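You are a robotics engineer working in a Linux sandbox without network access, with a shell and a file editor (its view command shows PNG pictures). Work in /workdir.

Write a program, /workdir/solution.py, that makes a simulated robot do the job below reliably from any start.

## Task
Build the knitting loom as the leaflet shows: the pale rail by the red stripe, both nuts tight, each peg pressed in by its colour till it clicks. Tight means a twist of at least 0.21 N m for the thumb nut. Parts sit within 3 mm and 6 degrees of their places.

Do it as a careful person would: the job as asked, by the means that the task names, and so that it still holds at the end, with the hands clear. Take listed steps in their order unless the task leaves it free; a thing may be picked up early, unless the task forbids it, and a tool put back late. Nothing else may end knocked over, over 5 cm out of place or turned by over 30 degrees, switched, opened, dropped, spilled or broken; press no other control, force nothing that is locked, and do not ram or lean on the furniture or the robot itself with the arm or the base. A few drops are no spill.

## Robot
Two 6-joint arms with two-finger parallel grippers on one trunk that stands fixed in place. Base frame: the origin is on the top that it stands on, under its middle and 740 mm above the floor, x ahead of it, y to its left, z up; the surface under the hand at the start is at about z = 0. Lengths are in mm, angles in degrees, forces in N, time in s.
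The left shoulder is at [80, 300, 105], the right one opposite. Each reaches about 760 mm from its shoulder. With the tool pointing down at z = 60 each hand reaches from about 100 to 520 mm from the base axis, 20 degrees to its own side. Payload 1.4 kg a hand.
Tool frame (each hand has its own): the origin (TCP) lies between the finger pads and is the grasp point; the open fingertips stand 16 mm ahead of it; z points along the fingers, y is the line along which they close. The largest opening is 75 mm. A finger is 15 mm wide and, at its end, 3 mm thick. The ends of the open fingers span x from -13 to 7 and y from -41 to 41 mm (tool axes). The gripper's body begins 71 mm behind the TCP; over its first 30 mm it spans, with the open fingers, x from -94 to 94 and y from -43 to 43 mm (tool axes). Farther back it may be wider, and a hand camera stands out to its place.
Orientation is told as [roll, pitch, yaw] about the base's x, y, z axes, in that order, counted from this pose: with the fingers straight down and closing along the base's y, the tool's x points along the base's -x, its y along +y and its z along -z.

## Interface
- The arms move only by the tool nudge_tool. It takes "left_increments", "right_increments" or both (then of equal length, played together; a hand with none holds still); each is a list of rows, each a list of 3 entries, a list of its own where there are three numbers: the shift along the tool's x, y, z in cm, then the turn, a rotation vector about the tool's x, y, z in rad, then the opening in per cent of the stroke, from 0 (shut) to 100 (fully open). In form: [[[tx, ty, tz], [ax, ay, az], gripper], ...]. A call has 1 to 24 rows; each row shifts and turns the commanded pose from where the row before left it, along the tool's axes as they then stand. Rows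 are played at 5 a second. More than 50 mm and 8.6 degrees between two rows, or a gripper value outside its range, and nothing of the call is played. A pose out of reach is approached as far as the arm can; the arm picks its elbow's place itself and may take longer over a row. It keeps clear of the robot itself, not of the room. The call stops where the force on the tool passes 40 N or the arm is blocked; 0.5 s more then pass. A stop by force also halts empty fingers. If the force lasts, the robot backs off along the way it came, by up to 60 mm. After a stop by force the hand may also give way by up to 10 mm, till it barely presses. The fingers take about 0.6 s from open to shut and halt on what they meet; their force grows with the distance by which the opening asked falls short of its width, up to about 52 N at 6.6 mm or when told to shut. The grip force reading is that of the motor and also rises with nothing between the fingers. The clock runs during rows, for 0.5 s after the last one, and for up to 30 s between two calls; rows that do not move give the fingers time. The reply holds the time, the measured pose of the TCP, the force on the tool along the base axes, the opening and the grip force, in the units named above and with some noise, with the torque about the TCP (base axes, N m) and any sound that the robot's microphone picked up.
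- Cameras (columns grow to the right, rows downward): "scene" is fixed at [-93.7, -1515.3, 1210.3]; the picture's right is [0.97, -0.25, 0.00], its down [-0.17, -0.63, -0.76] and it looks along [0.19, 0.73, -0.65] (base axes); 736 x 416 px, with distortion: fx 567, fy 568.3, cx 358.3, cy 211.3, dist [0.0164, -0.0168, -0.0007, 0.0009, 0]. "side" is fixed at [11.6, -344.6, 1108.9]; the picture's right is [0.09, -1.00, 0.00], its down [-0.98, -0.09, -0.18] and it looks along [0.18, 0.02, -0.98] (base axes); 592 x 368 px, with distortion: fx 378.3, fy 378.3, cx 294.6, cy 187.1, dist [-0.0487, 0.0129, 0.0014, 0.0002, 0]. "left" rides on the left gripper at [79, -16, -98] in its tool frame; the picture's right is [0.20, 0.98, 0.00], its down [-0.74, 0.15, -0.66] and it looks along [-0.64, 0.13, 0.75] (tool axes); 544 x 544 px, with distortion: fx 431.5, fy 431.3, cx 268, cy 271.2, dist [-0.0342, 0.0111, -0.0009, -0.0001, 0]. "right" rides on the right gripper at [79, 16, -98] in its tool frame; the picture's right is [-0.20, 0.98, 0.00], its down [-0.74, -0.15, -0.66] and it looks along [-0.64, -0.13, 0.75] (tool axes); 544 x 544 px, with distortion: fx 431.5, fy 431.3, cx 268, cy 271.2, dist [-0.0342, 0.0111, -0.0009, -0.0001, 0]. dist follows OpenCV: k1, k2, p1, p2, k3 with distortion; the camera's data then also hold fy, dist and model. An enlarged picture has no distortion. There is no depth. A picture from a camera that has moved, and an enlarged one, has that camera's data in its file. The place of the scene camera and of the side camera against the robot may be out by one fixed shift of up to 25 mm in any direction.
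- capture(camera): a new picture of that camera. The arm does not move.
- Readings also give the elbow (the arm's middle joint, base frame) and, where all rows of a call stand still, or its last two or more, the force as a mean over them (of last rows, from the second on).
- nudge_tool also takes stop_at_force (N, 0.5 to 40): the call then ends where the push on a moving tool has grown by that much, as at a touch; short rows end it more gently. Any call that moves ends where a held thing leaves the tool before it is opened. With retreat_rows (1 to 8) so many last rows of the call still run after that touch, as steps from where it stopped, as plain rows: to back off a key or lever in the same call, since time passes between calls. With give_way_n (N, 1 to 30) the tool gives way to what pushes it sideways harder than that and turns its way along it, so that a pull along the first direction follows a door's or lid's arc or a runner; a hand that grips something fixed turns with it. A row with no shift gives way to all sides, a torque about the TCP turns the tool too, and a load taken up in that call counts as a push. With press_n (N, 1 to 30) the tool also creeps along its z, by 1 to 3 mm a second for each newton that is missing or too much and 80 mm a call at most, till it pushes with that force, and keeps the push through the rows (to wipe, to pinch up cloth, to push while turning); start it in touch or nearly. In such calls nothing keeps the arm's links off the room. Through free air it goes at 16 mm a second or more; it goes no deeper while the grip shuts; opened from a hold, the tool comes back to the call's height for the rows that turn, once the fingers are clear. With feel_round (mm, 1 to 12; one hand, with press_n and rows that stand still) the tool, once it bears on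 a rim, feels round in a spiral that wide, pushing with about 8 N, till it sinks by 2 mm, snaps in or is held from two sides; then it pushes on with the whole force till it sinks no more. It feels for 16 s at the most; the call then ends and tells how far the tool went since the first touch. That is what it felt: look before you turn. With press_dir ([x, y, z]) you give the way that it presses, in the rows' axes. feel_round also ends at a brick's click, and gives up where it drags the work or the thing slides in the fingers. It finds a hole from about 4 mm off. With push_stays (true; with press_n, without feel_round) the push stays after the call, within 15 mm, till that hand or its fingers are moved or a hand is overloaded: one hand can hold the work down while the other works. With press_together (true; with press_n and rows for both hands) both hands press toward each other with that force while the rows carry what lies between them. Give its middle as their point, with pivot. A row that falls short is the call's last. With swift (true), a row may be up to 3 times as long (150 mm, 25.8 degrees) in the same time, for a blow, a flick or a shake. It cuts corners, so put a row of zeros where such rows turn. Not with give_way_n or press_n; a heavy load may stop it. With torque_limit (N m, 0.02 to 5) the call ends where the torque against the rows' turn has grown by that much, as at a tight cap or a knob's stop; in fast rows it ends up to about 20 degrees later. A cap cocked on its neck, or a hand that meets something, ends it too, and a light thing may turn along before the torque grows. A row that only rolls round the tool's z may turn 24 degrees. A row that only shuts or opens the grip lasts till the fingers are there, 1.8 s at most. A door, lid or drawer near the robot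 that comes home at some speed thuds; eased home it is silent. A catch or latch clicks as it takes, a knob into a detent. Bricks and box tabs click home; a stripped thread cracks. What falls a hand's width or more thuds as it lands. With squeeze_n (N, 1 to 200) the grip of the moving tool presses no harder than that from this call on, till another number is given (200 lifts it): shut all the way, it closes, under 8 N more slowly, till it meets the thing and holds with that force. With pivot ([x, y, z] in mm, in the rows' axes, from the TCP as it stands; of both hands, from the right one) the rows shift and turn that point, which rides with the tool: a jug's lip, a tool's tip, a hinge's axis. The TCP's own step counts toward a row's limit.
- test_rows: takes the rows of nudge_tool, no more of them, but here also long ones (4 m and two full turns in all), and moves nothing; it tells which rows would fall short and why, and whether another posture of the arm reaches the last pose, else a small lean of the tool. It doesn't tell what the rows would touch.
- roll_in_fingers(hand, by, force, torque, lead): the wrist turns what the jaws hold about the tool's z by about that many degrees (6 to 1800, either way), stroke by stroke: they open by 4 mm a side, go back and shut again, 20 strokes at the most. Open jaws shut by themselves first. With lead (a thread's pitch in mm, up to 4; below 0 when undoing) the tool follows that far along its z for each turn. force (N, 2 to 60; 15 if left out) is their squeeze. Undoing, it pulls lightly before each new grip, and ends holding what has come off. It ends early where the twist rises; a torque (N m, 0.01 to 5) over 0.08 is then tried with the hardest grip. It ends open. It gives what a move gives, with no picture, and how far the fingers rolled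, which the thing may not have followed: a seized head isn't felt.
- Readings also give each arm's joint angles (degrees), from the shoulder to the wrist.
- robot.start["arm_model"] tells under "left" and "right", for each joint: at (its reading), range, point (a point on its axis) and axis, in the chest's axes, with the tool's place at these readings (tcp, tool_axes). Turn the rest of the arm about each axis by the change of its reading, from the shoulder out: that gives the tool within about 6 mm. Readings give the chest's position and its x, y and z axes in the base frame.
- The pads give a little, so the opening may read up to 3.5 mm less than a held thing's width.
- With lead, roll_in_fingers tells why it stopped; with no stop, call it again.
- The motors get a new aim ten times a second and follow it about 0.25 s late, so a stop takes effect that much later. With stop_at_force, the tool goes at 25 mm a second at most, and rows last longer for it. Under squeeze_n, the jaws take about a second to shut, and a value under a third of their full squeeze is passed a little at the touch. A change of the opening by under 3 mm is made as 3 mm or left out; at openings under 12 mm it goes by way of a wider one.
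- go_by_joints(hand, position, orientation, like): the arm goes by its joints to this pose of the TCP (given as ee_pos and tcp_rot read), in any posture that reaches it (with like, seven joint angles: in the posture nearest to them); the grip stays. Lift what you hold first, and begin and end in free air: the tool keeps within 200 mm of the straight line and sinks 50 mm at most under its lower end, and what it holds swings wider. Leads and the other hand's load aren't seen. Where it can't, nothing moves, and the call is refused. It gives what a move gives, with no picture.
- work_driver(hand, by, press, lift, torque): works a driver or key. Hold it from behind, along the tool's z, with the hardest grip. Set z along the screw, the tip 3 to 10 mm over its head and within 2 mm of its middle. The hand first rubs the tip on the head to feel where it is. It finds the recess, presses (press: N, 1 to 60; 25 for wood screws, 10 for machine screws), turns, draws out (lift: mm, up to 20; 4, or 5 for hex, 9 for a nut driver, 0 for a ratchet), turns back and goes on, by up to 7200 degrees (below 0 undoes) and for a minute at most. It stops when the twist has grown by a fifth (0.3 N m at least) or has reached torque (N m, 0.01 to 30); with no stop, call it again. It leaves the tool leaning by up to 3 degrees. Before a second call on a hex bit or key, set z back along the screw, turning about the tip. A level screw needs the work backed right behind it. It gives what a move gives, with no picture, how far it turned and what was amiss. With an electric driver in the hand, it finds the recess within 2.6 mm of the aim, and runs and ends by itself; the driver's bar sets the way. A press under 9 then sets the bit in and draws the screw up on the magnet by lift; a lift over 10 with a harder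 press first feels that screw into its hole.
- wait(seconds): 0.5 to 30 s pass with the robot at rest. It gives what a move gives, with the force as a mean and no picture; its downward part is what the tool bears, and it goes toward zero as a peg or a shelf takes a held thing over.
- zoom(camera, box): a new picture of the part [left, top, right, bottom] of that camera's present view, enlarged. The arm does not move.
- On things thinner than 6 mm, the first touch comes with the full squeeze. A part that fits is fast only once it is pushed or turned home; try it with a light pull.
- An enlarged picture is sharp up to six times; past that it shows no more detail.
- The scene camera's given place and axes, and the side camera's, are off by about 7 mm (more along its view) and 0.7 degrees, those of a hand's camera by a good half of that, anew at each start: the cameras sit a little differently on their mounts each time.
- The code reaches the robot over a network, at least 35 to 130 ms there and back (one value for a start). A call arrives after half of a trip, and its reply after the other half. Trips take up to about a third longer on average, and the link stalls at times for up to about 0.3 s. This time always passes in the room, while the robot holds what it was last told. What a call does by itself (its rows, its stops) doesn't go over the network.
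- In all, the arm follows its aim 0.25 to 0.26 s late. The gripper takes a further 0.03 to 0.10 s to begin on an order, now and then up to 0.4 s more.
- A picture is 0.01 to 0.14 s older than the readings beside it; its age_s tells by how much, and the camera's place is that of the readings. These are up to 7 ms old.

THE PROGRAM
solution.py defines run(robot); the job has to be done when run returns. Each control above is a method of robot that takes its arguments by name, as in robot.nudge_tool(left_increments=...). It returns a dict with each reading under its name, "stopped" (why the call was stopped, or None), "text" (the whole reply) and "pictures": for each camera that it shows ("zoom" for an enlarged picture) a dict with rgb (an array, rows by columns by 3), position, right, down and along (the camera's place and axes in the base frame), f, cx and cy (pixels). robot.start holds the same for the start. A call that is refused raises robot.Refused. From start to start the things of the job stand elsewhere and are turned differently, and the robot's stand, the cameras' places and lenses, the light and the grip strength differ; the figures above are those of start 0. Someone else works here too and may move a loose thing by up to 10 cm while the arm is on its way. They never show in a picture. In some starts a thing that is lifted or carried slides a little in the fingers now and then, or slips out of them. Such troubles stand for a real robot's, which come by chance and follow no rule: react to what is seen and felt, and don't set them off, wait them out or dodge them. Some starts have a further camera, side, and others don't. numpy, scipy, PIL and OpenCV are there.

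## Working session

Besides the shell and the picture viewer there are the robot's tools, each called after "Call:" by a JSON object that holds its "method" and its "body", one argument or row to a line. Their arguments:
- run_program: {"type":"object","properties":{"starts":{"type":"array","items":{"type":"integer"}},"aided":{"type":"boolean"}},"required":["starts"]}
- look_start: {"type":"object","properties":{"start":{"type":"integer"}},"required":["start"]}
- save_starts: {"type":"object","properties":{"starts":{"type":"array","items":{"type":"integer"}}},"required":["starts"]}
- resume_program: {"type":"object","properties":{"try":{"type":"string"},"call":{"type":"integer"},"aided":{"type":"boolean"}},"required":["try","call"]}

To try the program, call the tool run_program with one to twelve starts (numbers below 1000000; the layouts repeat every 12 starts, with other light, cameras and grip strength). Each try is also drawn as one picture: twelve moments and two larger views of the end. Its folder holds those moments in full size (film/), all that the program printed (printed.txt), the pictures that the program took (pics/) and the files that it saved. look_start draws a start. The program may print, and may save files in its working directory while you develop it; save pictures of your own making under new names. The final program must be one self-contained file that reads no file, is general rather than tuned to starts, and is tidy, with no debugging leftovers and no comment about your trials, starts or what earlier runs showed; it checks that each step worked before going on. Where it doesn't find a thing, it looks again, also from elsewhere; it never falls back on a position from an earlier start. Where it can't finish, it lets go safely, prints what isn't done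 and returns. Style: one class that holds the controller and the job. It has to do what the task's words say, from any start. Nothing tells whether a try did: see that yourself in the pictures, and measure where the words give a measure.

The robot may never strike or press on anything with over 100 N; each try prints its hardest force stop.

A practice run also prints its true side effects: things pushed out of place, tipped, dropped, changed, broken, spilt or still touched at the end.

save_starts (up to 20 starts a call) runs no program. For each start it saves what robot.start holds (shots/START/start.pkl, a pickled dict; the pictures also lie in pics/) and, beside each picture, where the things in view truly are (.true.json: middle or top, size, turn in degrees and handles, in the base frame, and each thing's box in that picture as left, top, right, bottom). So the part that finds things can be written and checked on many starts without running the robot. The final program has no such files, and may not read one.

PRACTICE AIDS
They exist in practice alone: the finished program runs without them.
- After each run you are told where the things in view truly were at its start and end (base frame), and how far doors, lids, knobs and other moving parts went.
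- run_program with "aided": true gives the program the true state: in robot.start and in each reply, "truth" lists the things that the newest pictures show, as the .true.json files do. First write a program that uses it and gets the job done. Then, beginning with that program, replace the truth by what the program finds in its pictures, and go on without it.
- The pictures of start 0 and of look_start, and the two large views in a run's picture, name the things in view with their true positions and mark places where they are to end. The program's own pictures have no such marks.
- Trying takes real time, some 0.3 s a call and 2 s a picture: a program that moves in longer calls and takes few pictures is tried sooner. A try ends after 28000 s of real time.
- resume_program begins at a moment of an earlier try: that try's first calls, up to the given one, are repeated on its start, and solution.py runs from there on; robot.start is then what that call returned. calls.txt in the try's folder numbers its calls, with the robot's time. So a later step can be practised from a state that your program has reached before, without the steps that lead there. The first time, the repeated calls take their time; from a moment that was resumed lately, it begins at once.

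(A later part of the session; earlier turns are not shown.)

```bash
cd /workdir && wc -l src/* && cat mk.sh && cat src/a_geo.py src/b_vis.py
```

```text
  500 src/a_geo.py
  390 src/b_vis.py
  219 src/c_est.py
  197 src/d_mov.py
  144 src/e_plan.py
  373 src/f_job.py
 1823 total
#!/bin/bash
cd /workdir
python3 - "$@" <<'P'
import sys,glob
parts=[open(f).read().rstrip('\n') for f in sorted(glob.glob('src/*.py'))]
s=parts[0]
for p in parts[1:]: s+=('\n\n' if p.startswith(' ') else '\n\n\n')+p
s+='\n'
if len(sys.argv)>1: s+=open('dev/harness.py').read()+''.join(open(f'dev/{n}.py').read() for n in sys.argv[1:])
else: s=''.join(l for l in s.splitlines(True) if not l.rstrip().endswith('# DEV'))
compile(s,'solution.py','exec');open('solution.py','w').write(s)
P
"""Builds the knitting loom with the right arm, guided by that hand's camera.

Lengths are in mm, joint angles in degrees and poses are 4 x 4 matrices. The world frame has the
table top at z = 0 and keeps the arm's foot where the arm model puts it.
"""
from contextlib import suppress
from functools import cache
from itertools import combinations, permutations, product
from types import SimpleNamespace as Record

import cv2
import numpy as np
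from scipy.spatial import ConvexHull
from scipy.spatial.transform import Rotation

norm = np.linalg.norm
EX, EY, EZ = np.eye(3)
DOWN = np.diag([-1.0, 1.0, -1.0])


# ---------------------------------------------------------------- poses

def turn(vector):
    """The rotation matrix of a rotation vector in radians."""
    return cv2.Rodrigues(np.asarray(vector, float))[0]


def turn_about(axis, degrees):
    return turn(np.radians(degrees) * axis)


def turn_vector(matrix):
    return Rotation.from_matrix(matrix).as_rotvec()


def pose(rotation=np.eye(3), at=(0, 0, 0)):
    result = np.eye(4)
    result[:3, :3], result[:3, 3] = rotation, at
    return result


def frame_of(axes, at):
    return pose(Rotation.from_matrix(np.array(axes).T).as_matrix(), at)


def inverse(frame):
    return pose(frame[:3, :3].T, -frame[:3, :3].T @ frame[:3, 3])


def place(frame, points):
    return np.asarray(points, float) @ frame[:3, :3].T + frame[:3, 3]


def shifted(frame, by):
    return pose(frame[:3, :3], frame[:3, 3] + by)


def twisted(frame, twist):
    """The frame shifted by twist[:3] and turned about its own origin by twist[3:]."""
    return pose(turn(twist[3:]) @ frame[:3, :3], frame[:3, 3] + twist[:3])


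def twist_between(start, end):
    return np.r_[end[:3, 3] - start[:3, 3], turn_vector(end[:3, :3] @ start[:3, :3].T)]


def level(at, heading):
    """An upright frame with its x axis at this heading in degrees."""
    return pose(turn_about(EZ, heading), at)


def facing(heading, lean=0):
    """The hand's axes when its camera looks along this heading and its fingers lean that way."""
    return turn_about(EZ, heading) @ turn_about(EY, -lean) @ DOWN


def heading_of(vector):
    return np.degrees(np.arctan2(vector[1], vector[0]))


def wrapped(angle, period=360):
    return (angle + period / 2) % period - period / 2


def unit(vector):
    return vector / norm(vector, axis=-1, keepdims=True)


def spread(across, up, tilt, spin):
    """How unsure a pose is: each column is a twist of one standard deviation."""
    return np.diag([across, across, up, *np.radians([tilt, tilt, spin])])


def both(rotation):
    """A rotation applied to the two halves of a twist."""
    return np.kron(np.eye(2), rotation)


def lever(offset):
    """Carries a twist over to a point at this offset."""
    result = np.eye(6)
    result[:3, 3:] = np.cross(offset, np.eye(3))
    return result


# ---------------------------------------------------------------- the arm

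JOINTS, STROKE = [0, 1, 3, 4, 5, 6], 75
STICTION = np.array([0.3, -0.3, 0.3, -0.45, 0.5, 0.6])  # degrees, signed so that a wiggle barely moves the tool
DRAG = np.array([0.15, 0.2, 0.22, 0.55, 0.35, 0.8])  # degrees by which a moving joint trails its command
WIGGLE = (2.5, -2.2, 1.9, -1.6, 1.35, -1.1, 0.8, -0.5, 0)
MASSES = (1.2, 1.0, 0.45, 0.4, 0.6)  # kg, from the upper arm to the gripper
NEAR, FAR, TUCKED = (-15, 107, 85, 90, 0), (-5, 84, 83, 90, 0), (-28, 120, 85, 90)
HOME, AFIELD = np.array([-75.0, *NEAR]), (5, 95, 80, 90, 0)
# Postures that together show all of the table within reach, and each joint at work.
VIEWS = np.array([(-12, -5, 106, 78, 90, 38), (24, -28, 121, 63, 90, 0), (9, 1, 101, 84, 66, -17),
                  (50, 1, 101, 84, 115, 16), (44, -5, 106, 78, 90, -72),
                  *[(bearing, *TUCKED, -108) for bearing in (45, 0, -50)], (-75, *NEAR),
                  *[(bearing, *FAR) for bearing in (-80, -55, -28, 0, 28, 53, 77)],
                  *[(bearing, *NEAR) for bearing in (77, 47, 15, -15, -45)],
                  *[(bearing, *TUCKED, 108) for bearing in (-45, 0, 50)]], float)


def arm_of(start):
    model = start["arm_model"]["right"]
    chest = pose(np.array(start["chest axes"]).T, start["chest position"])
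    return Record(at=np.array(model["at"])[JOINTS], limits=np.array(model["range"])[JOINTS].T,
                  points=place(chest, model["point"])[JOINTS],
                  axes=unit(np.array(model["axis"])[JOINTS]) @ chest[:3, :3].T,
                  tool=chest @ frame_of(model["tool_axes"], model["tcp"]))


def tool_of(reply):
    return pose(Rotation.from_euler("xyz", reply["right_tcp_rot"], degrees=True).as_matrix() @ DOWN,
                reply["right_ee_pos"])


def posture(arm, joints):
    """The tool's pose, its twist for a degree of each joint, and the places and axes of the joints."""
    moved, points, axes = np.eye(4), np.zeros((6, 3)), np.zeros((6, 3))
    for number, (point, axis, angle) in enumerate(zip(arm.points, arm.axes, joints - arm.at)):
        points[number], axes[number], rotation = place(moved, point), moved[:3, :3] @ axis, turn_about(axis, angle)
        moved = moved @ pose(rotation, point - rotation @ point)
    tool = moved @ arm.tool
    return Record(tool=tool, points=points, axes=axes,
                  rates=np.radians(np.c_[np.cross(axes, tool[:3, 3] - points), axes].T))


def weight_on_joints(state):
    """The torque of the arm's own weight about each joint, in N m."""
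    middles = [*(state.points[1:4] + state.points[2:5]) / 2, state.points[5], place(state.tool, (-44, 0, -90))]
    return np.array([sum(np.cross(middles[link] - state.points[joint], -0.0098 * MASSES[link] * EZ)
                         for link in range(max(joint - 1, 0), 5)) @ state.axes[joint] for joint in range(6)])


def joints_at(arm, tool, near=None):
    """The joint angles for a tool pose, whatever their limits, or None where the arm is too short."""
    joints = np.array([heading_of(tool[:3, 3] - arm.points[0]), 20, 85, 65, 90, 0]) if near is None else near
    scale = np.repeat([1, 200], 3)
    for _ in range(25):
        state = posture(arm, joints)
        miss, rates = scale * twist_between(state.tool, tool), scale[:, None] * state.rates
        if norm(miss) < 0.01:
            return joints
        step = np.linalg.solve(rates.T @ rates + 0.005 * np.eye(6), rates.T @ miss)
        joints = joints + step * min(1, 35 / abs(step).max())
    return None


# ---------------------------------------------------------------- the kit and the hand

PLATE_TOP, BLOCK_TOP, PIN_TOP, STUD_TOP = 8, 34, 64, 82
PIN_X, PIN_Y, RAIL_LENGTH = 130, 28, 300
PEG_LENGTH, PEG_SPIGOT, PEG_HEAD = 56, 12, 51
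PEG_PLACES = (-80, -40, 0, 40, 80)
PEGS, RAILS, SLABS = ("orange", "teal"), ("pale", "dark"), ("pale", "dark", "bar", "holder")
SUPPORTS, FLOORS = ("stand", "holder", *RAILS), (0, 8, 18, 34, 56)  # what a part may fall on, and how high that is
HEIGHT = {"pale": 22, "dark": 22, "bar": 14, "nut": 15, "holder": 18}
WIDTH = {"pale": 26, "dark": 26, "bar": 26, "nut": 29.5, "holder": 90}
HOLES = {"pale": [(x, 0) for x in (-PIN_X, *PEG_PLACES, PIN_X)],
         "dark": [(x, 0) for x in (-PIN_X, *PEG_PLACES, PIN_X)],
         "bar": [(-PIN_Y, 0), (0, 0), (PIN_Y, 0)],
         "nut": [(0, 0)],
         "holder": list(product((-84, -42, 0, 42, 84), (-22.5, 22.5)))}
HOLE_PITCH = {"pale": 40, "dark": 40, "bar": PIN_Y, "holder": 42}
COUNT = {"stand": 1, "holder": 1, "pale": 1, "dark": 1, "bar": 2, "nut": 2, "orange": 5, "teal": 5}


def solid(points, stuff, traced=True):
    """A convex piece of a thing; the outline of a traced one is looked for in pictures."""
    points = np.array(list(points), float)
    middle = (points.min(0) + points.max(0)) / 2
    planes = np.unique(ConvexHull(points).equations.round(6), axis=0)
    return Record(points=points, planes=planes, stuff=stuff, traced=traced, middle=middle,
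                  half=np.ptp(points, axis=0) / 2, radius=norm(points - middle, axis=1).max())


def box(xs, ys, zs, stuff, traced=True, rounding=0.0):
    corners = np.array(list(product(xs, ys, zs)), float)
    if rounding:
        corners -= rounding * np.sign(corners - corners.mean(0))
        ball = unit(np.array([d for d in product((-2.0, -1, 0, 1, 2), repeat=3) if any(d)]))
        corners = (corners[:, None] + rounding * ball).reshape(-1, 3)
        corners = corners[ConvexHull(corners).vertices]
    return solid(corners, stuff, traced)


def lathe(profile, stuff, x=0.0, y=0.0, sides=32, traced=True):
    """A turned piece round an upright axis, from pairs of height and radius."""
    angles = np.linspace(0, 2 * np.pi, sides, endpoint=False)
    return solid([(x + r * np.cos(a), y + r * np.sin(a), z) for z, r in profile for a in angles], stuff, traced)


def drilled(kind, length, stuff, bore):
    """A slab with holes. Of a grey or white one, only the top stands out against the table."""
    xs, ys, top = (-length / 2, length / 2), (-WIDTH[kind] / 2, WIDTH[kind] / 2), HEIGHT[kind]
    mouths = [(x, y, top) for x, y in HOLES[kind]]
    if kind in RAILS:
        pieces, mouths = [box(xs, ys, (0, top), stuff)], mouths + [(x, 0, -0.02) for x in (-PIN_X, PIN_X)]
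    else:
        pieces = [box(xs, ys, (0, top - 0.1), "flank", traced=False), box(xs, ys, (top - 0.1, top), stuff)]
    lining = "bore" if stuff == "steel" else "hole"
    return pieces + [lathe([(z, bore), (z + 0.02, bore)], lining, x, y) for x, y, z in mouths]


def stand_shape():
    pieces = [box((-160, 160), (-60, 60), (0, PLATE_TOP), "black", rounding=2.6),
              box((-100, 100), (-56.1, -44), (PLATE_TOP, PLATE_TOP + 0.3), "red")]
    for x in (-PIN_X, PIN_X):
        pieces.append(box((x - 20, x + 20), (-48, 48), (PLATE_TOP, BLOCK_TOP), "pale", rounding=1.6))
        for y, top, tip in ((-PIN_Y, PIN_TOP, 2.8), (0, STUD_TOP, 3.5), (PIN_Y, PIN_TOP, 2.8)):
            pieces.append(lathe([(BLOCK_TOP, 3.9), (top - 2, 3.9), (top, tip)], "steel", x, y))
    return pieces


def peg_shape(colour):
    return [lathe([(0, 2.8), (2, 3.97), (PEG_SPIGOT, 3.97)], colour), lathe([(11.8, 6.17), (45.6, 6.17)], colour),
            lathe([(45.6, 6.17), (49, 7.94), (52.9, 7.94), (PEG_LENGTH, 4.8)], colour)]


def hand_shape(opening):
    """The fingers and their slides in the tool frame."""
    tip = [(6.5, 16, 0, 1.9), (-5, 16, 0, 1.9), (7, -14, 0, 7.5), (-30, -14, 0, 7.5)]
    root = tip[2:] + [(7, -54, 2, 24), (7, -66, 2, 24), (-90, -52, 4, 24), (-90, -66, 4, 24)]
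    pieces = [solid([(x, side * (opening / 2 + y), z) for x, z, *ys in outline for y in ys], "finger", outline is tip)
              for side in (-1, 1) for outline in (tip, root)]
    half = max(43, opening / 2 + 23)
    return pieces + [box((-94, 8), (-half, half), (-88, -61), "finger", traced=False)]


SHAPES = {"stand": stand_shape(),
          "holder": drilled("holder", 210, "white", 4.5),
          "pale": drilled("pale", RAIL_LENGTH, "pale", 4.22),
          "dark": drilled("dark", RAIL_LENGTH, "dark", 4.22),
          "bar": drilled("bar", 88, "steel", 4.55),
          "nut": [lathe([(4.5, 14.57), (15, 14.57)], "brass"), lathe([(0, 8), (4.5, 8)], "brass", traced=False),
                  *[lathe([(z, 4.35), (z + 0.02, 4.35)], "bore") for z in (15, -0.02)]],
          "orange": peg_shape("orange"),
          "teal": peg_shape("teal")}


def thing(kind, frame, shape=None):
    return Record(kind=kind, pose=frame, shape=SHAPES[kind] if shape is None else shape,
                  seen=None, missed=0, fast=False, tried=[])


def lying_peg(middle, heading, floor=0.0):
    """The pose of a peg that rests on its head and shoulder, with the head toward this heading."""
    rotation = turn_about(EZ, heading) @ turn_about(EY, 87)
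    return pose(rotation, np.r_[middle[:2], floor + 6.85] - rotation[:, 2] * PEG_LENGTH / 2)


def peg_along(middle, axis):
    return pose(turn_about(EZ, heading_of(axis)) @ turn(np.arccos(axis[2]) * EY), middle - axis * PEG_LENGTH / 2)


def middle_of(item):
    return place(item.pose, EZ * (PEG_LENGTH if item.kind in PEGS else HEIGHT.get(item.kind, 0)) / 2)


def distance(one, other):
    return norm(middle_of(one) - middle_of(other))


def lies(item):
    return item.kind in PEGS and item.pose[2, 2] < 0.9


def roll_of(frame):
    """Whether a thing is upright, on its side or upside down: 0, 90 or 180 degrees."""
    return 90 * round(np.degrees(np.arccos(np.clip(frame[2, 2], -1, 1))) / 90)


def tipped(item):
    return item.kind not in PEGS and roll_of(item.pose) > 0


def rolled(kind, middle, heading, roll, floor=0.0):
    """The pose of a slab or nut that rests on a floor, rolled about its x axis by some right angles."""
    rotation = turn_about(EZ, heading) @ turn_about(EX, roll)
    rise = (WIDTH if roll % 180 else HEIGHT)[kind] / 2
    return pose(rotation, np.r_[middle[:2], floor + rise] - rotation[:, 2] * HEIGHT[kind] / 2)


def resting(kind, frame, floor=0.0):
    """The nearest pose in which the thing lies on a floor of this height."""
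    middle, roll = middle_of(thing(kind, frame)), roll_of(frame)
    if kind in PEGS:
        return lying_peg(middle, heading_of(frame[:3, 2]), floor)
    if kind == "stand":
        return level((*middle[:2], floor), heading_of(frame[:3, 0]))
    return rolled(kind, middle, heading_of(frame[:3, 2]) + 90 if roll == 90 else heading_of(frame[:3, 0]), roll, floor)


def twins_of(item):
    """The poses that are easily mistaken for a thing's own: end for end, a hole further along, or rolled over."""
    middle, twins = middle_of(item), []
    if lies(item):
        twins.append(level(middle, 180) @ shifted(item.pose, -middle))
    if item.kind in SLABS:
        twins += [item.pose @ pose(at=way * HOLE_PITCH[item.kind] * EX) for way in (-1, 1)]
    if item.kind in ("nut", *RAILS):
        floor = (item.pose - resting(item.kind, item.pose))[2, 3]
        twins += [rolled(item.kind, middle, heading_of(item.pose[:3, 0]), roll_of(item.pose) + more, floor)
                  for more in (90, 180, 270)]
    return twins


def first_hits(eye, rays, things):
    """For each ray: the depth and the stuff of the first piece that it meets, and that thing's number."""
    depth, owner = np.full(len(rays), np.inf), np.full(len(rays), -1)
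    stuff = np.full(len(rays), "table", object)
    for number, item in enumerate(things):
        start, ways = place(inverse(item.pose), eye), rays @ item.pose[:3, :3]
        directions = unit(ways)
< truncated lines 356-656 >
...normal, in pixels, for a twist about origin."""
    local = place(inverse(view.camera), points)
    rate = np.c_[normals, -(normals * local[:, :2]).sum(1) / local[:, 2]] * view.f / local[:, 2:]
    rate = rate @ view.camera[:3, :3].T
    return np.c_[rate, np.cross(points - origin, rate)]


def search_pose(view, item, others, doubt):
    """Tries many poses at once and gives the best step, in standard deviations of the doubt."""
    points, normals, stuff = outline(view, item, others)
    if len(points) < 12:
        return np.zeros(6)
    rates = edge_rates(view, points, normals, item.pose[:3, 3]) @ doubt
    reach = int(np.clip(3 * norm(rates, axis=1).max(), 4, 60))
    strength = edge_strength(view, project(view, points), normals, stuff, reach)[2]
    dice, rows = np.random.default_rng(0), np.arange(len(points))
    steps = np.vstack([np.zeros(6), 1.2 * dice.normal(size=(500, 6))])
    for blur in np.geomspace(max(reach / 3, 2), 1.5, 5):
        wide = cv2.GaussianBlur(cv2.dilate(strength, np.ones((1, int(blur) | 1))), (0, 1), blur)
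        columns = np.clip(np.rint(2 * (steps @ rates.T + reach)).astype(int), 0, 4 * reach)
        score = wide[rows, columns].mean(1) - 0.002 * (steps ** 2).sum(1)
        best = steps[np.argsort(-score)[:25]]
        steps = np.vstack([best, best[dice.integers(8, size=300)]
                           + dice.normal(size=(300, 25)) @ (best - best.mean(0)) / 7])
    return steps[0]


def fit(view, item, others, doubt):
    """Moves a thing's outline onto the edges in a view; blur may swell the whole outline a little.

    Gives the pose, what the edges tell about it (an information matrix and their pull), how many
    outline points should show, the share of them that lie on an edge, and the support that this makes.
    A rail counts only as far as its holes show too.
    """
    trial = thing(item.kind, item.pose, item.shape)
    step = np.r_[search_pose(view, trial, others, doubt), 0]
    for reach, tolerance in ((5, 1.5), (3, 0.8), (3, 0.6)):
        trial.pose = twisted(item.pose, doubt @ step[:6])
        points, normals, stuff = outline(view, trial, others)
        if len(points) < 12:
            return Record(pose=item.pose, count=0, holes=0, share=0.0, support=0.0)
        offsets, change, strength = edge_strength(view, project(view, points), normals, stuff, reach)
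        peaks = (change >= np.roll(change, 1, 1)) & (change >= np.roll(change, -1, 1))
        rows, peak = np.arange(len(points)), (strength * peaks * change ** 0.3 / (1 + (offsets / reach) ** 2)).argmax(1)
        mass = np.maximum(change - 0.6 * change[rows, peak, None], 0) * (abs(offsets - offsets[peak, None]) < 1.6) + 1e-9
        gaps, found = mass @ offsets / mass.sum(1), (strength * peaks)[rows, peak] > 0.25
        rates = edge_rates(view, points, normals, trial.pose[:3, 3])
        scaled, before = np.c_[rates @ doubt, np.full(len(points), SWELL)], np.r_[step[:6], 0]
        for _ in range(4):
            misses = gaps - scaled @ (step - before)
            weights = found / (1 + (misses / tolerance) ** 2) ** 2 / (0.6 + len(points) / 300)
            step = step + np.linalg.solve(scaled.T * weights @ scaled + np.eye(7), scaled.T @ (weights * misses) - step)
    misses, shared = gaps - scaled @ (step - before), rates.T @ weights
    good = found & (abs(misses) < 1 + 0.2 * view.f / norm(points - view.camera[:3, 3], axis=1))
    holes = good[stuff == "hole"]
    share = min(good.mean(), holes.mean() + 0.25 if item.kind in RAILS and len(holes) > 20 else 1)
    return Record(pose=twisted(item.pose, doubt @ step[:6]), pull=rates.T @ (weights * misses),
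                  information=rates.T * weights @ rates - np.outer(shared, shared) / (weights.sum() + SWELL ** -2),
                  stuff=stuff, misses=misses, normals=normals, swell=step[6] * SWELL, found=found,  # DEV
                  points=points, good=good, count=len(points), holes=holes.sum(), share=share,
                  support=good.sum() - 0.6 * len(points))


def lead_of(view, one, other):
    """By how many outline points one fit beats another where the two differ."""
    apart = norm(project(view, one.points)[:, None] - project(view, other.points), axis=2) > 4
    return (2 * one.good[apart.all(1)] - 1).sum() - (2 * other.good[apart.all(0)] - 1).sum()


def holes_in(view):
    """The rims of dark oval spots, as arrays of pixels."""
    red, rims = cv2.GaussianBlur(view.rgb[..., 0], (0, 0), 0.7), []
    for size, darkness in product((17, 41), (0.8, 0.62)):
        dark = red < darkness * cv2.morphologyEx(red, cv2.MORPH_CLOSE, np.ones((size, size)))
        for contour in cv2.findContours(dark.astype(np.uint8), cv2.RETR_LIST, cv2.CHAIN_APPROX_NONE)[0]:
            if not 12 <= len(contour) <= 150 or cv2.contourArea(contour, True) > 0:
                continue
            middle, axes, angle = cv2.fitEllipse(contour)
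            oval = abs(cv2.contourArea(contour) / (np.pi / 4 * axes[0] * axes[1] + 1e-6) - 1) < 0.08
            if oval and axes[0] > 2.5 and all(norm(rim.mean(0) - middle) > 5 for rim in rims):
                around = np.linspace(0, 2 * np.pi, 16, endpoint=False)
                rim = np.c_[np.cos(around), np.sin(around)] * (np.array(axes) + 1) / 2
                rims.append(middle + rim @ turn_about(EZ, angle)[:2, :2].T)
    return rims


def patches_of(view, stuff, height, least):
    """Patches of this stuff with at least that area in square mm, as points on a level plane."""
    mask = cv2.morphologyEx((likeness(view.rgb, stuff) > 0.5).astype(np.uint8), cv2.MORPH_OPEN, np.ones((3, 3)))
    count, labels, stats, _ = cv2.connectedComponentsWithStats(mask)
    for label in range(1, count):
        if stats[label, cv2.CC_STAT_AREA] >= 60:
            points = at_height(view, np.argwhere(labels == label)[:, ::-1], height)
            distance = norm(points.mean(0) - view.camera[:3, 3])
            if distance < 600 and len(points) * (distance / view.f) ** 2 > least:
                yield points[::1 + len(points) // 1500]


def stand_guesses(view):
    """Poses of the stand that agree with a red stripe in the view."""
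    for points in patches_of(view, "red", PLATE_TOP, 600):
        middle = points.mean(0)
        along = np.linalg.svd(points - middle, full_matrices=False)[2][0]
        run = (points - middle) @ along
        for way, slide in product((along, -along), (run.max() - 100, run.min() + 100)):
            yield level(middle + slide * along + 50 * np.cross(EZ, way) - PLATE_TOP * EZ, heading_of(way))


def streaks_of(view, colour, height, width=13):
    """The two ends, on a level plane, of each streak of this colour and width."""
    for points in patches_of(view, colour, height, 0.7 * width ** 2):
        for _ in range(3):
            if len(points) < 40:
                break
            lanes = []
            for heading in range(0, 180, 6):
                across = points @ turn_about(EZ, heading)[:, 1] / width
                lanes += [abs(across - offset) < 0.5 for offset in np.arange(across.min(), across.max(), 0.15)]
            streak = points[max(lanes, key=np.sum)]
            middle = streak.mean(0)
            along, across = np.linalg.svd(streak - middle, full_matrices=False)[2][:2]
            run = (streak - middle) @ along
            yield middle + np.outer((run.min(), run.max()), along)
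            points = points[abs((points - middle) @ across) > 0.85 * width]


def lying_guesses(view, colour, floor):
    """Poses of lying pegs that agree with the streaks of their colour."""
    for first, last in streaks_of(view, colour, floor + 7):
        along = unit(last - first)
        middles = [first + 30 * along, last - 30 * along] if abs(norm(last - first) - 60) > 8 else [(first + last) / 2]
        for way, middle in product((along, -along), middles):
            yield lying_peg(middle, heading_of(way), floor)


def leaning_guesses(view, colour, floor):
    """Poses of pegs that have one end on this floor and agree with the streaks of their colour."""
    eye, length = view.camera[:3, 3], PEG_LENGTH - 10
    for streak in streaks_of(view, colour, floor + 5):
        for first, last in permutations(streak):
            low, ray = first + 5 * unit(last - first), unit(last + 7 * unit(first - last) - eye)
            nearest = eye + ray * ((low - eye) @ ray) - low
            for way in (-1, 1):
                axis = unit(nearest + way * ray * np.sqrt(max(length ** 2 - nearest @ nearest, 25)))
                if axis[2] > 0.15:
                    yield from (peg_along(low + axis * length / 2, head) for head in (axis, -axis))


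def drilled_guesses(view, kind, floor):
    """Poses of a rail, bar, nut or the holder that put its holes on holes in the view."""
    spots, weights = [], []
    for rim in view.holes:
        points = at_height(view, rim, floor + HEIGHT[kind])
        radii = norm(points - points.mean(0), axis=1)
        around = colours_at(view, (rim.mean(0) + 1.7 * (rim - rim.mean(0)))[None])
        wood = {name: likeness(around, name).mean() for name in RAILS}
        if wood.get(kind, 1) > 0.3 and 3 < radii.min() and radii.max() < 7 and norm(points[0] - view.camera[:3, 3]) < 560:
            spots.append(points.mean(0) - HEIGHT[kind] * EZ)
            weights.append(1 if kind in RAILS or max(wood.values()) < 0.8 else 0.6 * (kind == "bar"))  # steel may mirror wood
    if kind == "nut":
        return [level(spot, 0) for spot in spots]
    model, guesses = np.array([(x, y, 0.0) for x, y in HOLES[kind]]), []
    for (a, b), (c, d) in product(combinations(spots, 2), permutations(model, 2)):
        if norm(d - c) < 100 and abs(norm(b - a) / norm(d - c) - 1) < 0.06:
            guess = level((a + b) / 2, heading_of(b - a) - heading_of(d - c)) @ pose(at=-(c + d) / 2)
            gaps = norm(place(guess, model)[:, None] - np.array(spots), axis=2)
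            guesses.append(((np.maximum(1 - (gaps / 6) ** 2, 0) * weights).max(1).sum(), guess))
    kept = []
    for votes, guess in sorted(guesses, key=lambda entry: -entry[0]):
        rivals = [(more - votes, norm(other[:3, 3] - guess[:3, 3])) for more, other in kept]
        if votes > 1.4 and not any(gap < 10 or (gap < SHAPES[kind][0].radius and lead > 0.8) for lead, gap in rivals):
            kept.append((votes, guess))
    return [guess for _, guess in kept[:12]]


def tipped_guesses(view, kind, floor):
    """Poses of a rail or nut, any way up, that agree with the patches of its colour."""
    if kind == "nut":
        ways = [(0, 0), (0, 180), *[(heading, 90) for heading in range(0, 360, 20)]]
        for points, (heading, roll) in product(patches_of(view, "brass", floor + 11, 250), ways):
            if np.ptp(points, axis=0).max() < 80:
                yield rolled(kind, points.mean(0), heading, roll, floor)
    elif kind in RAILS:
        for streak, roll in product(streaks_of(view, kind, floor + 12, 40), (0, 90, 180, 270)):
            for first, last in permutations(streak) if norm(streak[1] - streak[0]) > 100 else []:
                yield rolled(kind, first + (RAIL_LENGTH / 2 + 8) * unit(last - first), heading_of(last - first), roll, floor)


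def sightings_at(view, kind, others, doubt, floor, fallen):
    """The fits of all guesses at things of this kind on one floor, each with the thing as it would rest there."""
    if kind == "stand":
        usual, unusual = stand_guesses(view), []
    elif kind in PEGS:
        usual, unusual = lying_guesses(view, kind, floor), leaning_guesses(view, kind, floor)
    else:
        usual, unusual = drilled_guesses(view, kind, floor), tipped_guesses(view, kind, floor)
    for frame, odd in [*product(usual, [False]), *product(unusual if fallen else [], [True])]:
        if bears([item for item in others if item.kind in SUPPORTS], thing(kind, frame), floor):
            leans = odd and kind in PEGS
            sighting = fit(view, thing(kind, frame), others, LEANING if leans else LAID if odd else doubt)
            sighting.item = thing(kind, sighting.pose if leans else resting(kind, sighting.pose, floor))
            sighting.doubt = LEANING if leans else ON_TABLE
            sighting.share, sighting.support = sighting.share - 0.12 * odd, sighting.support - 0.08 * odd * sighting.count
            yield sighting


def convincing(sighting):
    kind, count, share = sighting.item.kind, sighting.count, sighting.share
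    if kind in PEGS and count < 40:
        return count >= 28 and share > 0.85
    return count >= 40 and share > 0.65 and (kind not in RAILS or sighting.holes >= 8)


def detect(view, kind, others, doubt, fallen):
    """The fits of all things of this kind that show clearly in a view. A fallen one may lie any way, on anything."""
    floors = FLOORS if fallen and kind not in SUPPORTS else [0]
    fits = [sighting for floor in floors for sighting in sightings_at(view, kind, others, doubt, floor, fallen)
            if convincing(sighting)]
    fits.sort(key=lambda sighting: -sighting.support)
    room, found = 12 if kind in PEGS else SHAPES[kind][0].radius, []
    while fits:
        best = fits.pop(0)
        if not any(12 < distance(rival.item, best.item) < room and rival.support > 0.93 * best.support for rival in fits):
            found.append(best)
        fits = [other for other in fits if distance(other.item, best.item) > room]
    return found


CELL = 5
TABLE = np.moveaxis(np.mgrid[-100:700:CELL, -1000:400:CELL, 0:1][..., 0], 0, -1).astype(float)


def bare_table_in(view, things):
    """Which cells of the table a view shows, and which of them look bare."""
    pixels, eye = project(view, TABLE), view.camera[:3, 3]
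    shown = in_picture(view, pixels, 8) & (norm(TABLE - eye, axis=2) < 700)
    shown[shown] = first_hits(eye, TABLE[shown] - eye, things)[2] < 0
    light = np.log(cv2.GaussianBlur(np.maximum(view.rgb.mean(2), 0), (0, 0), 1) + 0.05)
    colour = cv2.blur(view.rgb, (5, 5))
    busy = cv2.morphologyEx(light, cv2.MORPH_GRADIENT, np.ones((5, 5))) > 0.2
    covered = cv2.dilate(np.uint8(busy | (np.ptp(colour, axis=2) > 0.16 * (colour.max(2) + 0.05))), np.ones((11, 11)))
    return shown, shown & (cv2.remap(covered, pixels.astype(np.float32), None, cv2.INTER_NEAREST) == 0)


def clutter_gaps(covered, things):
    """For each cell of the table, how far it is from large things that aren't part of the kit."""
    covered = np.uint8(covered)
    for item in things:
        cells = (place(item.pose, thing_skin(item.kind)) - TABLE[0, 0])[:, 1::-1] / CELL
        cv2.polylines(covered, [cv2.convexHull(cells.astype(np.int32))], True, 0, 11)
    _, labels, stats, _ = cv2.connectedComponentsWithStats(cv2.morphologyEx(covered, cv2.MORPH_OPEN, np.ones((2, 2))))
    clutter = np.uint8((labels > 0) & (stats[labels, cv2.CC_STAT_AREA] > 300))
    clutter = cv2.morphologyEx(clutter, cv2.MORPH_CLOSE, np.ones((15, 15)))
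    outside, inside = (cv2.distanceTransform(mask, cv2.DIST_L2, 5) for mask in (1 - clutter, clutter))
    return CELL * np.minimum(outside - inside, 100)
```

```bash
cd /workdir && cat src/c_est.py
```

```text
# ---------------------------------------------------------------- the controller and the job

CLUTTER_TOP = 160
HOVER = 50  # how far short of a grip the hand stops to look
DETOUR = 4  # the risk that is put on laying a part down and taking it again
HARD = 12  # the risk above which it pays to move something aside
SWEEP = 112  # degrees to either side in a stroke on a nut
# The way of a peg's head as the peg is stood up: away from the rail's side, above the table, the hand's lean.
SWIVEL = ((62, 50, 0), (62, 22.5, 0), (31, 22.5, 0), (31, 45, 2), (22, 59, 4), (12, 65, 6), (1, 67, 6), (22, 80, 6))
# For each joint, in degrees: its offset, its sag for one N m, and a rest that changes as the arm moves.
FLAWS = np.array([[0] * 6, [0, 0.03, 0.05, 0.4, 0.9, 0.5], [0] * 6])
FLAW_DOUBTS = np.array([[0.1, 1, 1.2, 3, 2, 2.5], [0, 0.05, 0.08, 0.25, 0.3, 0.3], [0.1, 0.05, 0.07, 0.12, 0.15, 0.2]])


class LoomBuilder:
    """Keeps one Kalman filter over the arm's errors and the poses of all things, and does the job by it."""

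    def __init__(self, robot):
        self.robot, self.arm = robot, arm_of(robot.start)
        self.flaws, self.covariance = FLAWS.copy(), np.diag(FLAW_DOUBTS.ravel() ** 2)
        self.joints = np.array(robot.start["right_joint angles"])[JOINTS]
        self.frames, self.things, self.held = [], [], None
        picture, tool = robot.start["pictures"]["right"], tool_of(robot.start)
        self.grey = grey_of(picture["rgb"])
        self.lens = Record(f=picture["f"], centre=(picture["cx"], picture["cy"]), size=picture["rgb"].shape[1::-1])
        self.table = thing("table", np.eye(4), [])
        self.foot = self.follow(thing("foot", np.eye(4), []), self.table, spread(0, 5, 0.7, 0))
        self.wrist = Record(pose=tool)
        self.hand = self.follow(thing("hand", tool, []), self.wrist, spread(1.5, 1.5, 0.4, 0.4))
        mount = frame_of([picture["right"], picture["down"], picture["along"]], picture["position"])
        self.camera = self.follow(thing("camera", mount, []), self.hand, spread(3, 3, 0.5, 0.5))
        self.read(robot.start)
        self.aim, self.sent, self.opening, self.heard = self.joints, tool, STROKE, ""
        self.lead, self.trouble, self.mishaps, self.searches = np.zeros(6), None, 0, 0
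        self.fixtures, self.clutter = fixtures_of(robot.start), np.full(TABLE.shape[:2], 500.0)

    # ------------------------------------------------------------ where everything is

    def follow(self, item, parent, doubt):
        """Takes a thing into the filter."""
        size = len(self.covariance)
        item.slot, self.covariance = slice(size, size + 6), np.pad(self.covariance, (0, 6))
        self.frames.append(item)
        self.tie(item, parent, item.pose, doubt)
        return item

    def tie(self, item, parent, frame, doubt, seat=None):
        """The thing is now at this pose and rides on parent, loose or in a seat."""
        item.parent, item.seat, item.pose, item.local = parent, seat, frame, inverse(parent.pose) @ frame
        self.covariance[item.slot] = self.covariance[:, item.slot] = 0
        self.loosen(item, doubt)

    def loosen(self, item, doubt):
        """Allows for the thing having moved by this much."""
        own = both(item.parent.pose[:3, :3].T) @ doubt
        self.covariance[item.slot, item.slot] += own @ own.T

    def causes(self, joints):
        """What each of the flaws is multiplied by in this posture."""
        return np.array([np.ones(6), weight_on_joints(posture(self.arm, joints)), np.ones(6)])

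    def refresh(self):
        causes = self.causes(self.joints)
        state = posture(self.arm, self.joints + (self.flaws * causes).sum(0))
        self.wrist.pose, self.wrist.rates = self.foot.local @ state.tool, np.tile(state.rates, 3) * causes.ravel()
        for item in self.frames * 3:
            item.pose = item.parent.pose @ item.local

    def rates(self, item):
        """The thing's twist for a change of each number in the filter."""
        if item is self.table:
            return np.zeros((6, len(self.covariance)))
        parent = self.foot if item is self.wrist else item.parent
        rates = lever(item.pose[:3, 3] - parent.pose[:3, 3]) @ self.rates(parent)
        if item is self.wrist:
            rates[:, :FLAWS.size] = item.rates
        else:
            rates[:, item.slot] = both(parent.pose[:3, :3])
        return rates

    def rates_in_view(self, item):
        return self.rates(item) - lever(item.pose[:3, 3] - self.camera.pose[:3, 3]) @ self.rates(self.camera)

    def doubt_in_view(self, item):
        rates = self.rates_in_view(item)
        return 1.5 * np.linalg.cholesky(rates @ self.covariance @ rates.T + spread(0.3, 0.3, 0.1, 0.1) ** 2)

    def weigh(self, item, sighting):
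        """What the fit of one thing means for the filter, and how surprising it is."""
        rates, sight = self.rates_in_view(item), np.r_[item.pose[:3, 3] - self.camera.pose[:3, 3], 0, 0, 0]
        shared = self.covariance @ rates.T
        unsure = rates @ shared + spread(0.1, 0.1, 0.04, 0.03) ** 2 + 0.001 ** 2 * np.outer(sight, sight)
        trust = np.linalg.inv(np.eye(6) + sighting.information @ unsure)
        pull = trust @ (sighting.pull + sighting.information @ twist_between(item.pose, sighting.pose))
        return shared, trust, pull, pull @ unsure @ pull

    def learn(self, item, sighting):
        """Corrects the filter by the fit of one thing; a surprise is put down to something having moved."""
        surprise = self.weigh(item, sighting)[-1]
        if surprise > 12: note('surprise', item.kind, item.parent.kind if item is not self.hand else '', surprise, sighting.count, sighting.share, twist_between(item.pose, sighting.pose) * DEG)  # DEV
        if surprise > 25 and item is not self.hand:
            moved = item
            while moved.seat and not moved.parent.seen:
                moved = moved.parent
            self.loosen(moved, spread(4, 0, 0, 2) if moved.parent is self.table else spread(1.5, 1.5, 2, 1))
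        shared, trust, pull, _ = self.weigh(item, sighting)
        gain, change = shared @ trust, shared @ pull
        self.covariance -= gain @ sighting.information @ shared.T
        self.covariance = (self.covariance + self.covariance.T) / 2
        self.flaws += change[:FLAWS.size].reshape(FLAWS.shape)
        for frame in self.frames:
            frame.local = twisted(frame.local, change[frame.slot])
        self.refresh()

    def read(self, reply):
        """Takes in the readings of a reply."""
        joints = joints_at(self.arm, tool_of(reply), np.array(reply["right_joint angles"])[JOINTS])
        kept, rest = np.exp(-norm(joints - self.joints) / 40), slice(FLAWS.size - 6, FLAWS.size)
        self.flaws[-1] *= kept
        self.covariance[rest] *= kept
        self.covariance[:, rest] *= kept
        self.covariance[rest, rest] += (1 - kept ** 2) * np.diag(FLAW_DOUBTS[-1] ** 2)
        self.reply, self.joints, self.width, self.push = reply, joints, reply["right_width"], reply["right_force"][2]
        self.hand.shape = hand_shape(self.width)
        self.refresh()

    def all_of(self, *kinds):
        return [item for item in self.things if item.kind in kinds]

    def besides(self, *items):
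        return [other for other in [self.hand, *self.things] if all(other is not item for item in items)]

    def obstacles(self, *spared):
        return [self.fixtures, *self.besides(self.hand, self.held, *spared)]

    # ------------------------------------------------------------ looking

    def track(self, view, item):
        """Looks for a thing where it should be: True if it is there, False if not, None if hidden."""
        view.camera = self.camera.pose
        others, doubt = self.besides(item), self.doubt_in_view(item)
        sighting = fit(view, item, others, doubt)
        if sighting.count >= 40 and 0.2 < sighting.share < 0.95 and item.parent is self.table:
            for twin in twins_of(item):
                rival = fit(view, thing(item.kind, twin), others, doubt + spread(2, 0, 0, 1))
                if rival.share > max(sighting.share + 0.04, 0.75) and lead_of(view, rival, sighting) > 20:
                    note('TWIN', item.kind, sighting.count, sighting.share, rival.count, rival.share, lead_of(view, rival, sighting), roll_of(twin))  # DEV
                    self.tie(item, self.table, twin, LAID)
                    sighting = rival
        self.trace(view, item, sighting)  # DEV
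        if sighting.count >= 25 and sighting.share > 0.55:
            self.learn(item, sighting)
            item.missed = 0
            return True
        return False if sighting.count >= 50 and sighting.share < 0.4 else None

    def discover(self, view, kind, fallen):
        """Adds the things of this kind that lie in the view, or moves those there that are not where they were."""
        view.camera = self.camera.pose
        doubt = spread(3, 1, 0.5, 4) if self.all_of("stand") else spread(6, 6, 3, 3)
        sure = [item for item in self.things if item.seen or (item.seen is None and item.kind != kind)]
        for sighting in detect(view, kind, [self.hand, *sure], doubt, fallen):
            found = sighting.item
            if any(item.kind == kind and overlap(found, item) for item in sure):
                continue
            strays = [item for item in self.all_of(kind) if not item.seen and item.parent is self.table]
            full = len(self.all_of(kind)) >= COUNT[kind]
            strays = [item for item in strays
                      if overlap(found, item) or distance(item, found) < 20 + 130 * max(full, item.missed)]
            if strays:
                found = min(strays, key=lambda item: distance(item, sighting.item) - 100 * item.missed)
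                about = level((0, 0, 0), 180 * (kind == "holder" and found.pose[:, 0] @ sighting.pose[:, 0] < 0))
                sighting.pose = sighting.pose @ about
                self.tie(found, self.table, sighting.item.pose @ about, sighting.doubt)
            elif full:
                continue
            else:
                self.things.append(self.follow(found, self.table, sighting.doubt))
            self.learn(found, sighting)
            found.seen, found.missed = True, 0
            self.trace(view, found, sighting, "new")  # DEV
            if fallen:
                break

    def forget(self, item):
        self.things = [other for other in self.things if other is not item and other.parent is not item]

    def discover_standing(self, view, parent):
        """Adds the pegs that stand in the holes of the holder."""
        for seat, colour in product(HOLES[parent.kind], PEGS):
            if any(item.parent is parent and item.seat == seat for item in self.things):
                continue
            view.camera = self.camera.pose
            peg = thing(colour, parent.pose @ pose(at=(*seat, HEIGHT[parent.kind] - PEG_SPIGOT)))
            pixels = project(view, place(peg.pose, np.outer([16, 30, 52], EZ)))
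            if in_picture(view, pixels).all() and likeness(colours_at(view, pixels[None]), colour).mean() > 0.6:
                sighting = fit(view, peg, self.besides(), IN_HOLE + spread(0.5, 0.5, 0, 0))
                if sighting.count >= 35 and sighting.share > 0.75:
                    self.things.append(self.follow(peg, parent, IN_HOLE))
                    peg.seat, peg.seen = seat, self.track(view, peg)

    def study(self, view, kinds=()):
        """Checks all known things against a view and searches it for more of these kinds."""
        for item in sorted(self.things, key=lambda item: -item.shape[0].radius):
            item.seen = self.track(view, item)
            item.missed += item.seen is False
        for item in self.things:
            if item.seen and item.seat and item.parent.seen is None:
                item.parent.seen = True
        lost = {item.kind for item in self.things if item.missed and item.parent is self.table}
        kinds = [kind for kind in COUNT if kind in kinds or kind in lost]
        view.holes = holes_in(view) if kinds else []
        for kind in kinds:
            if kind in PEGS:
                for holder in self.all_of("holder"):
                    self.discover_standing(view, holder)
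            if sum(bool(item.seen) for item in self.all_of(kind)) < COUNT[kind]:
                self.discover(view, kind, fallen=kind in lost or self.searches > 0)
```

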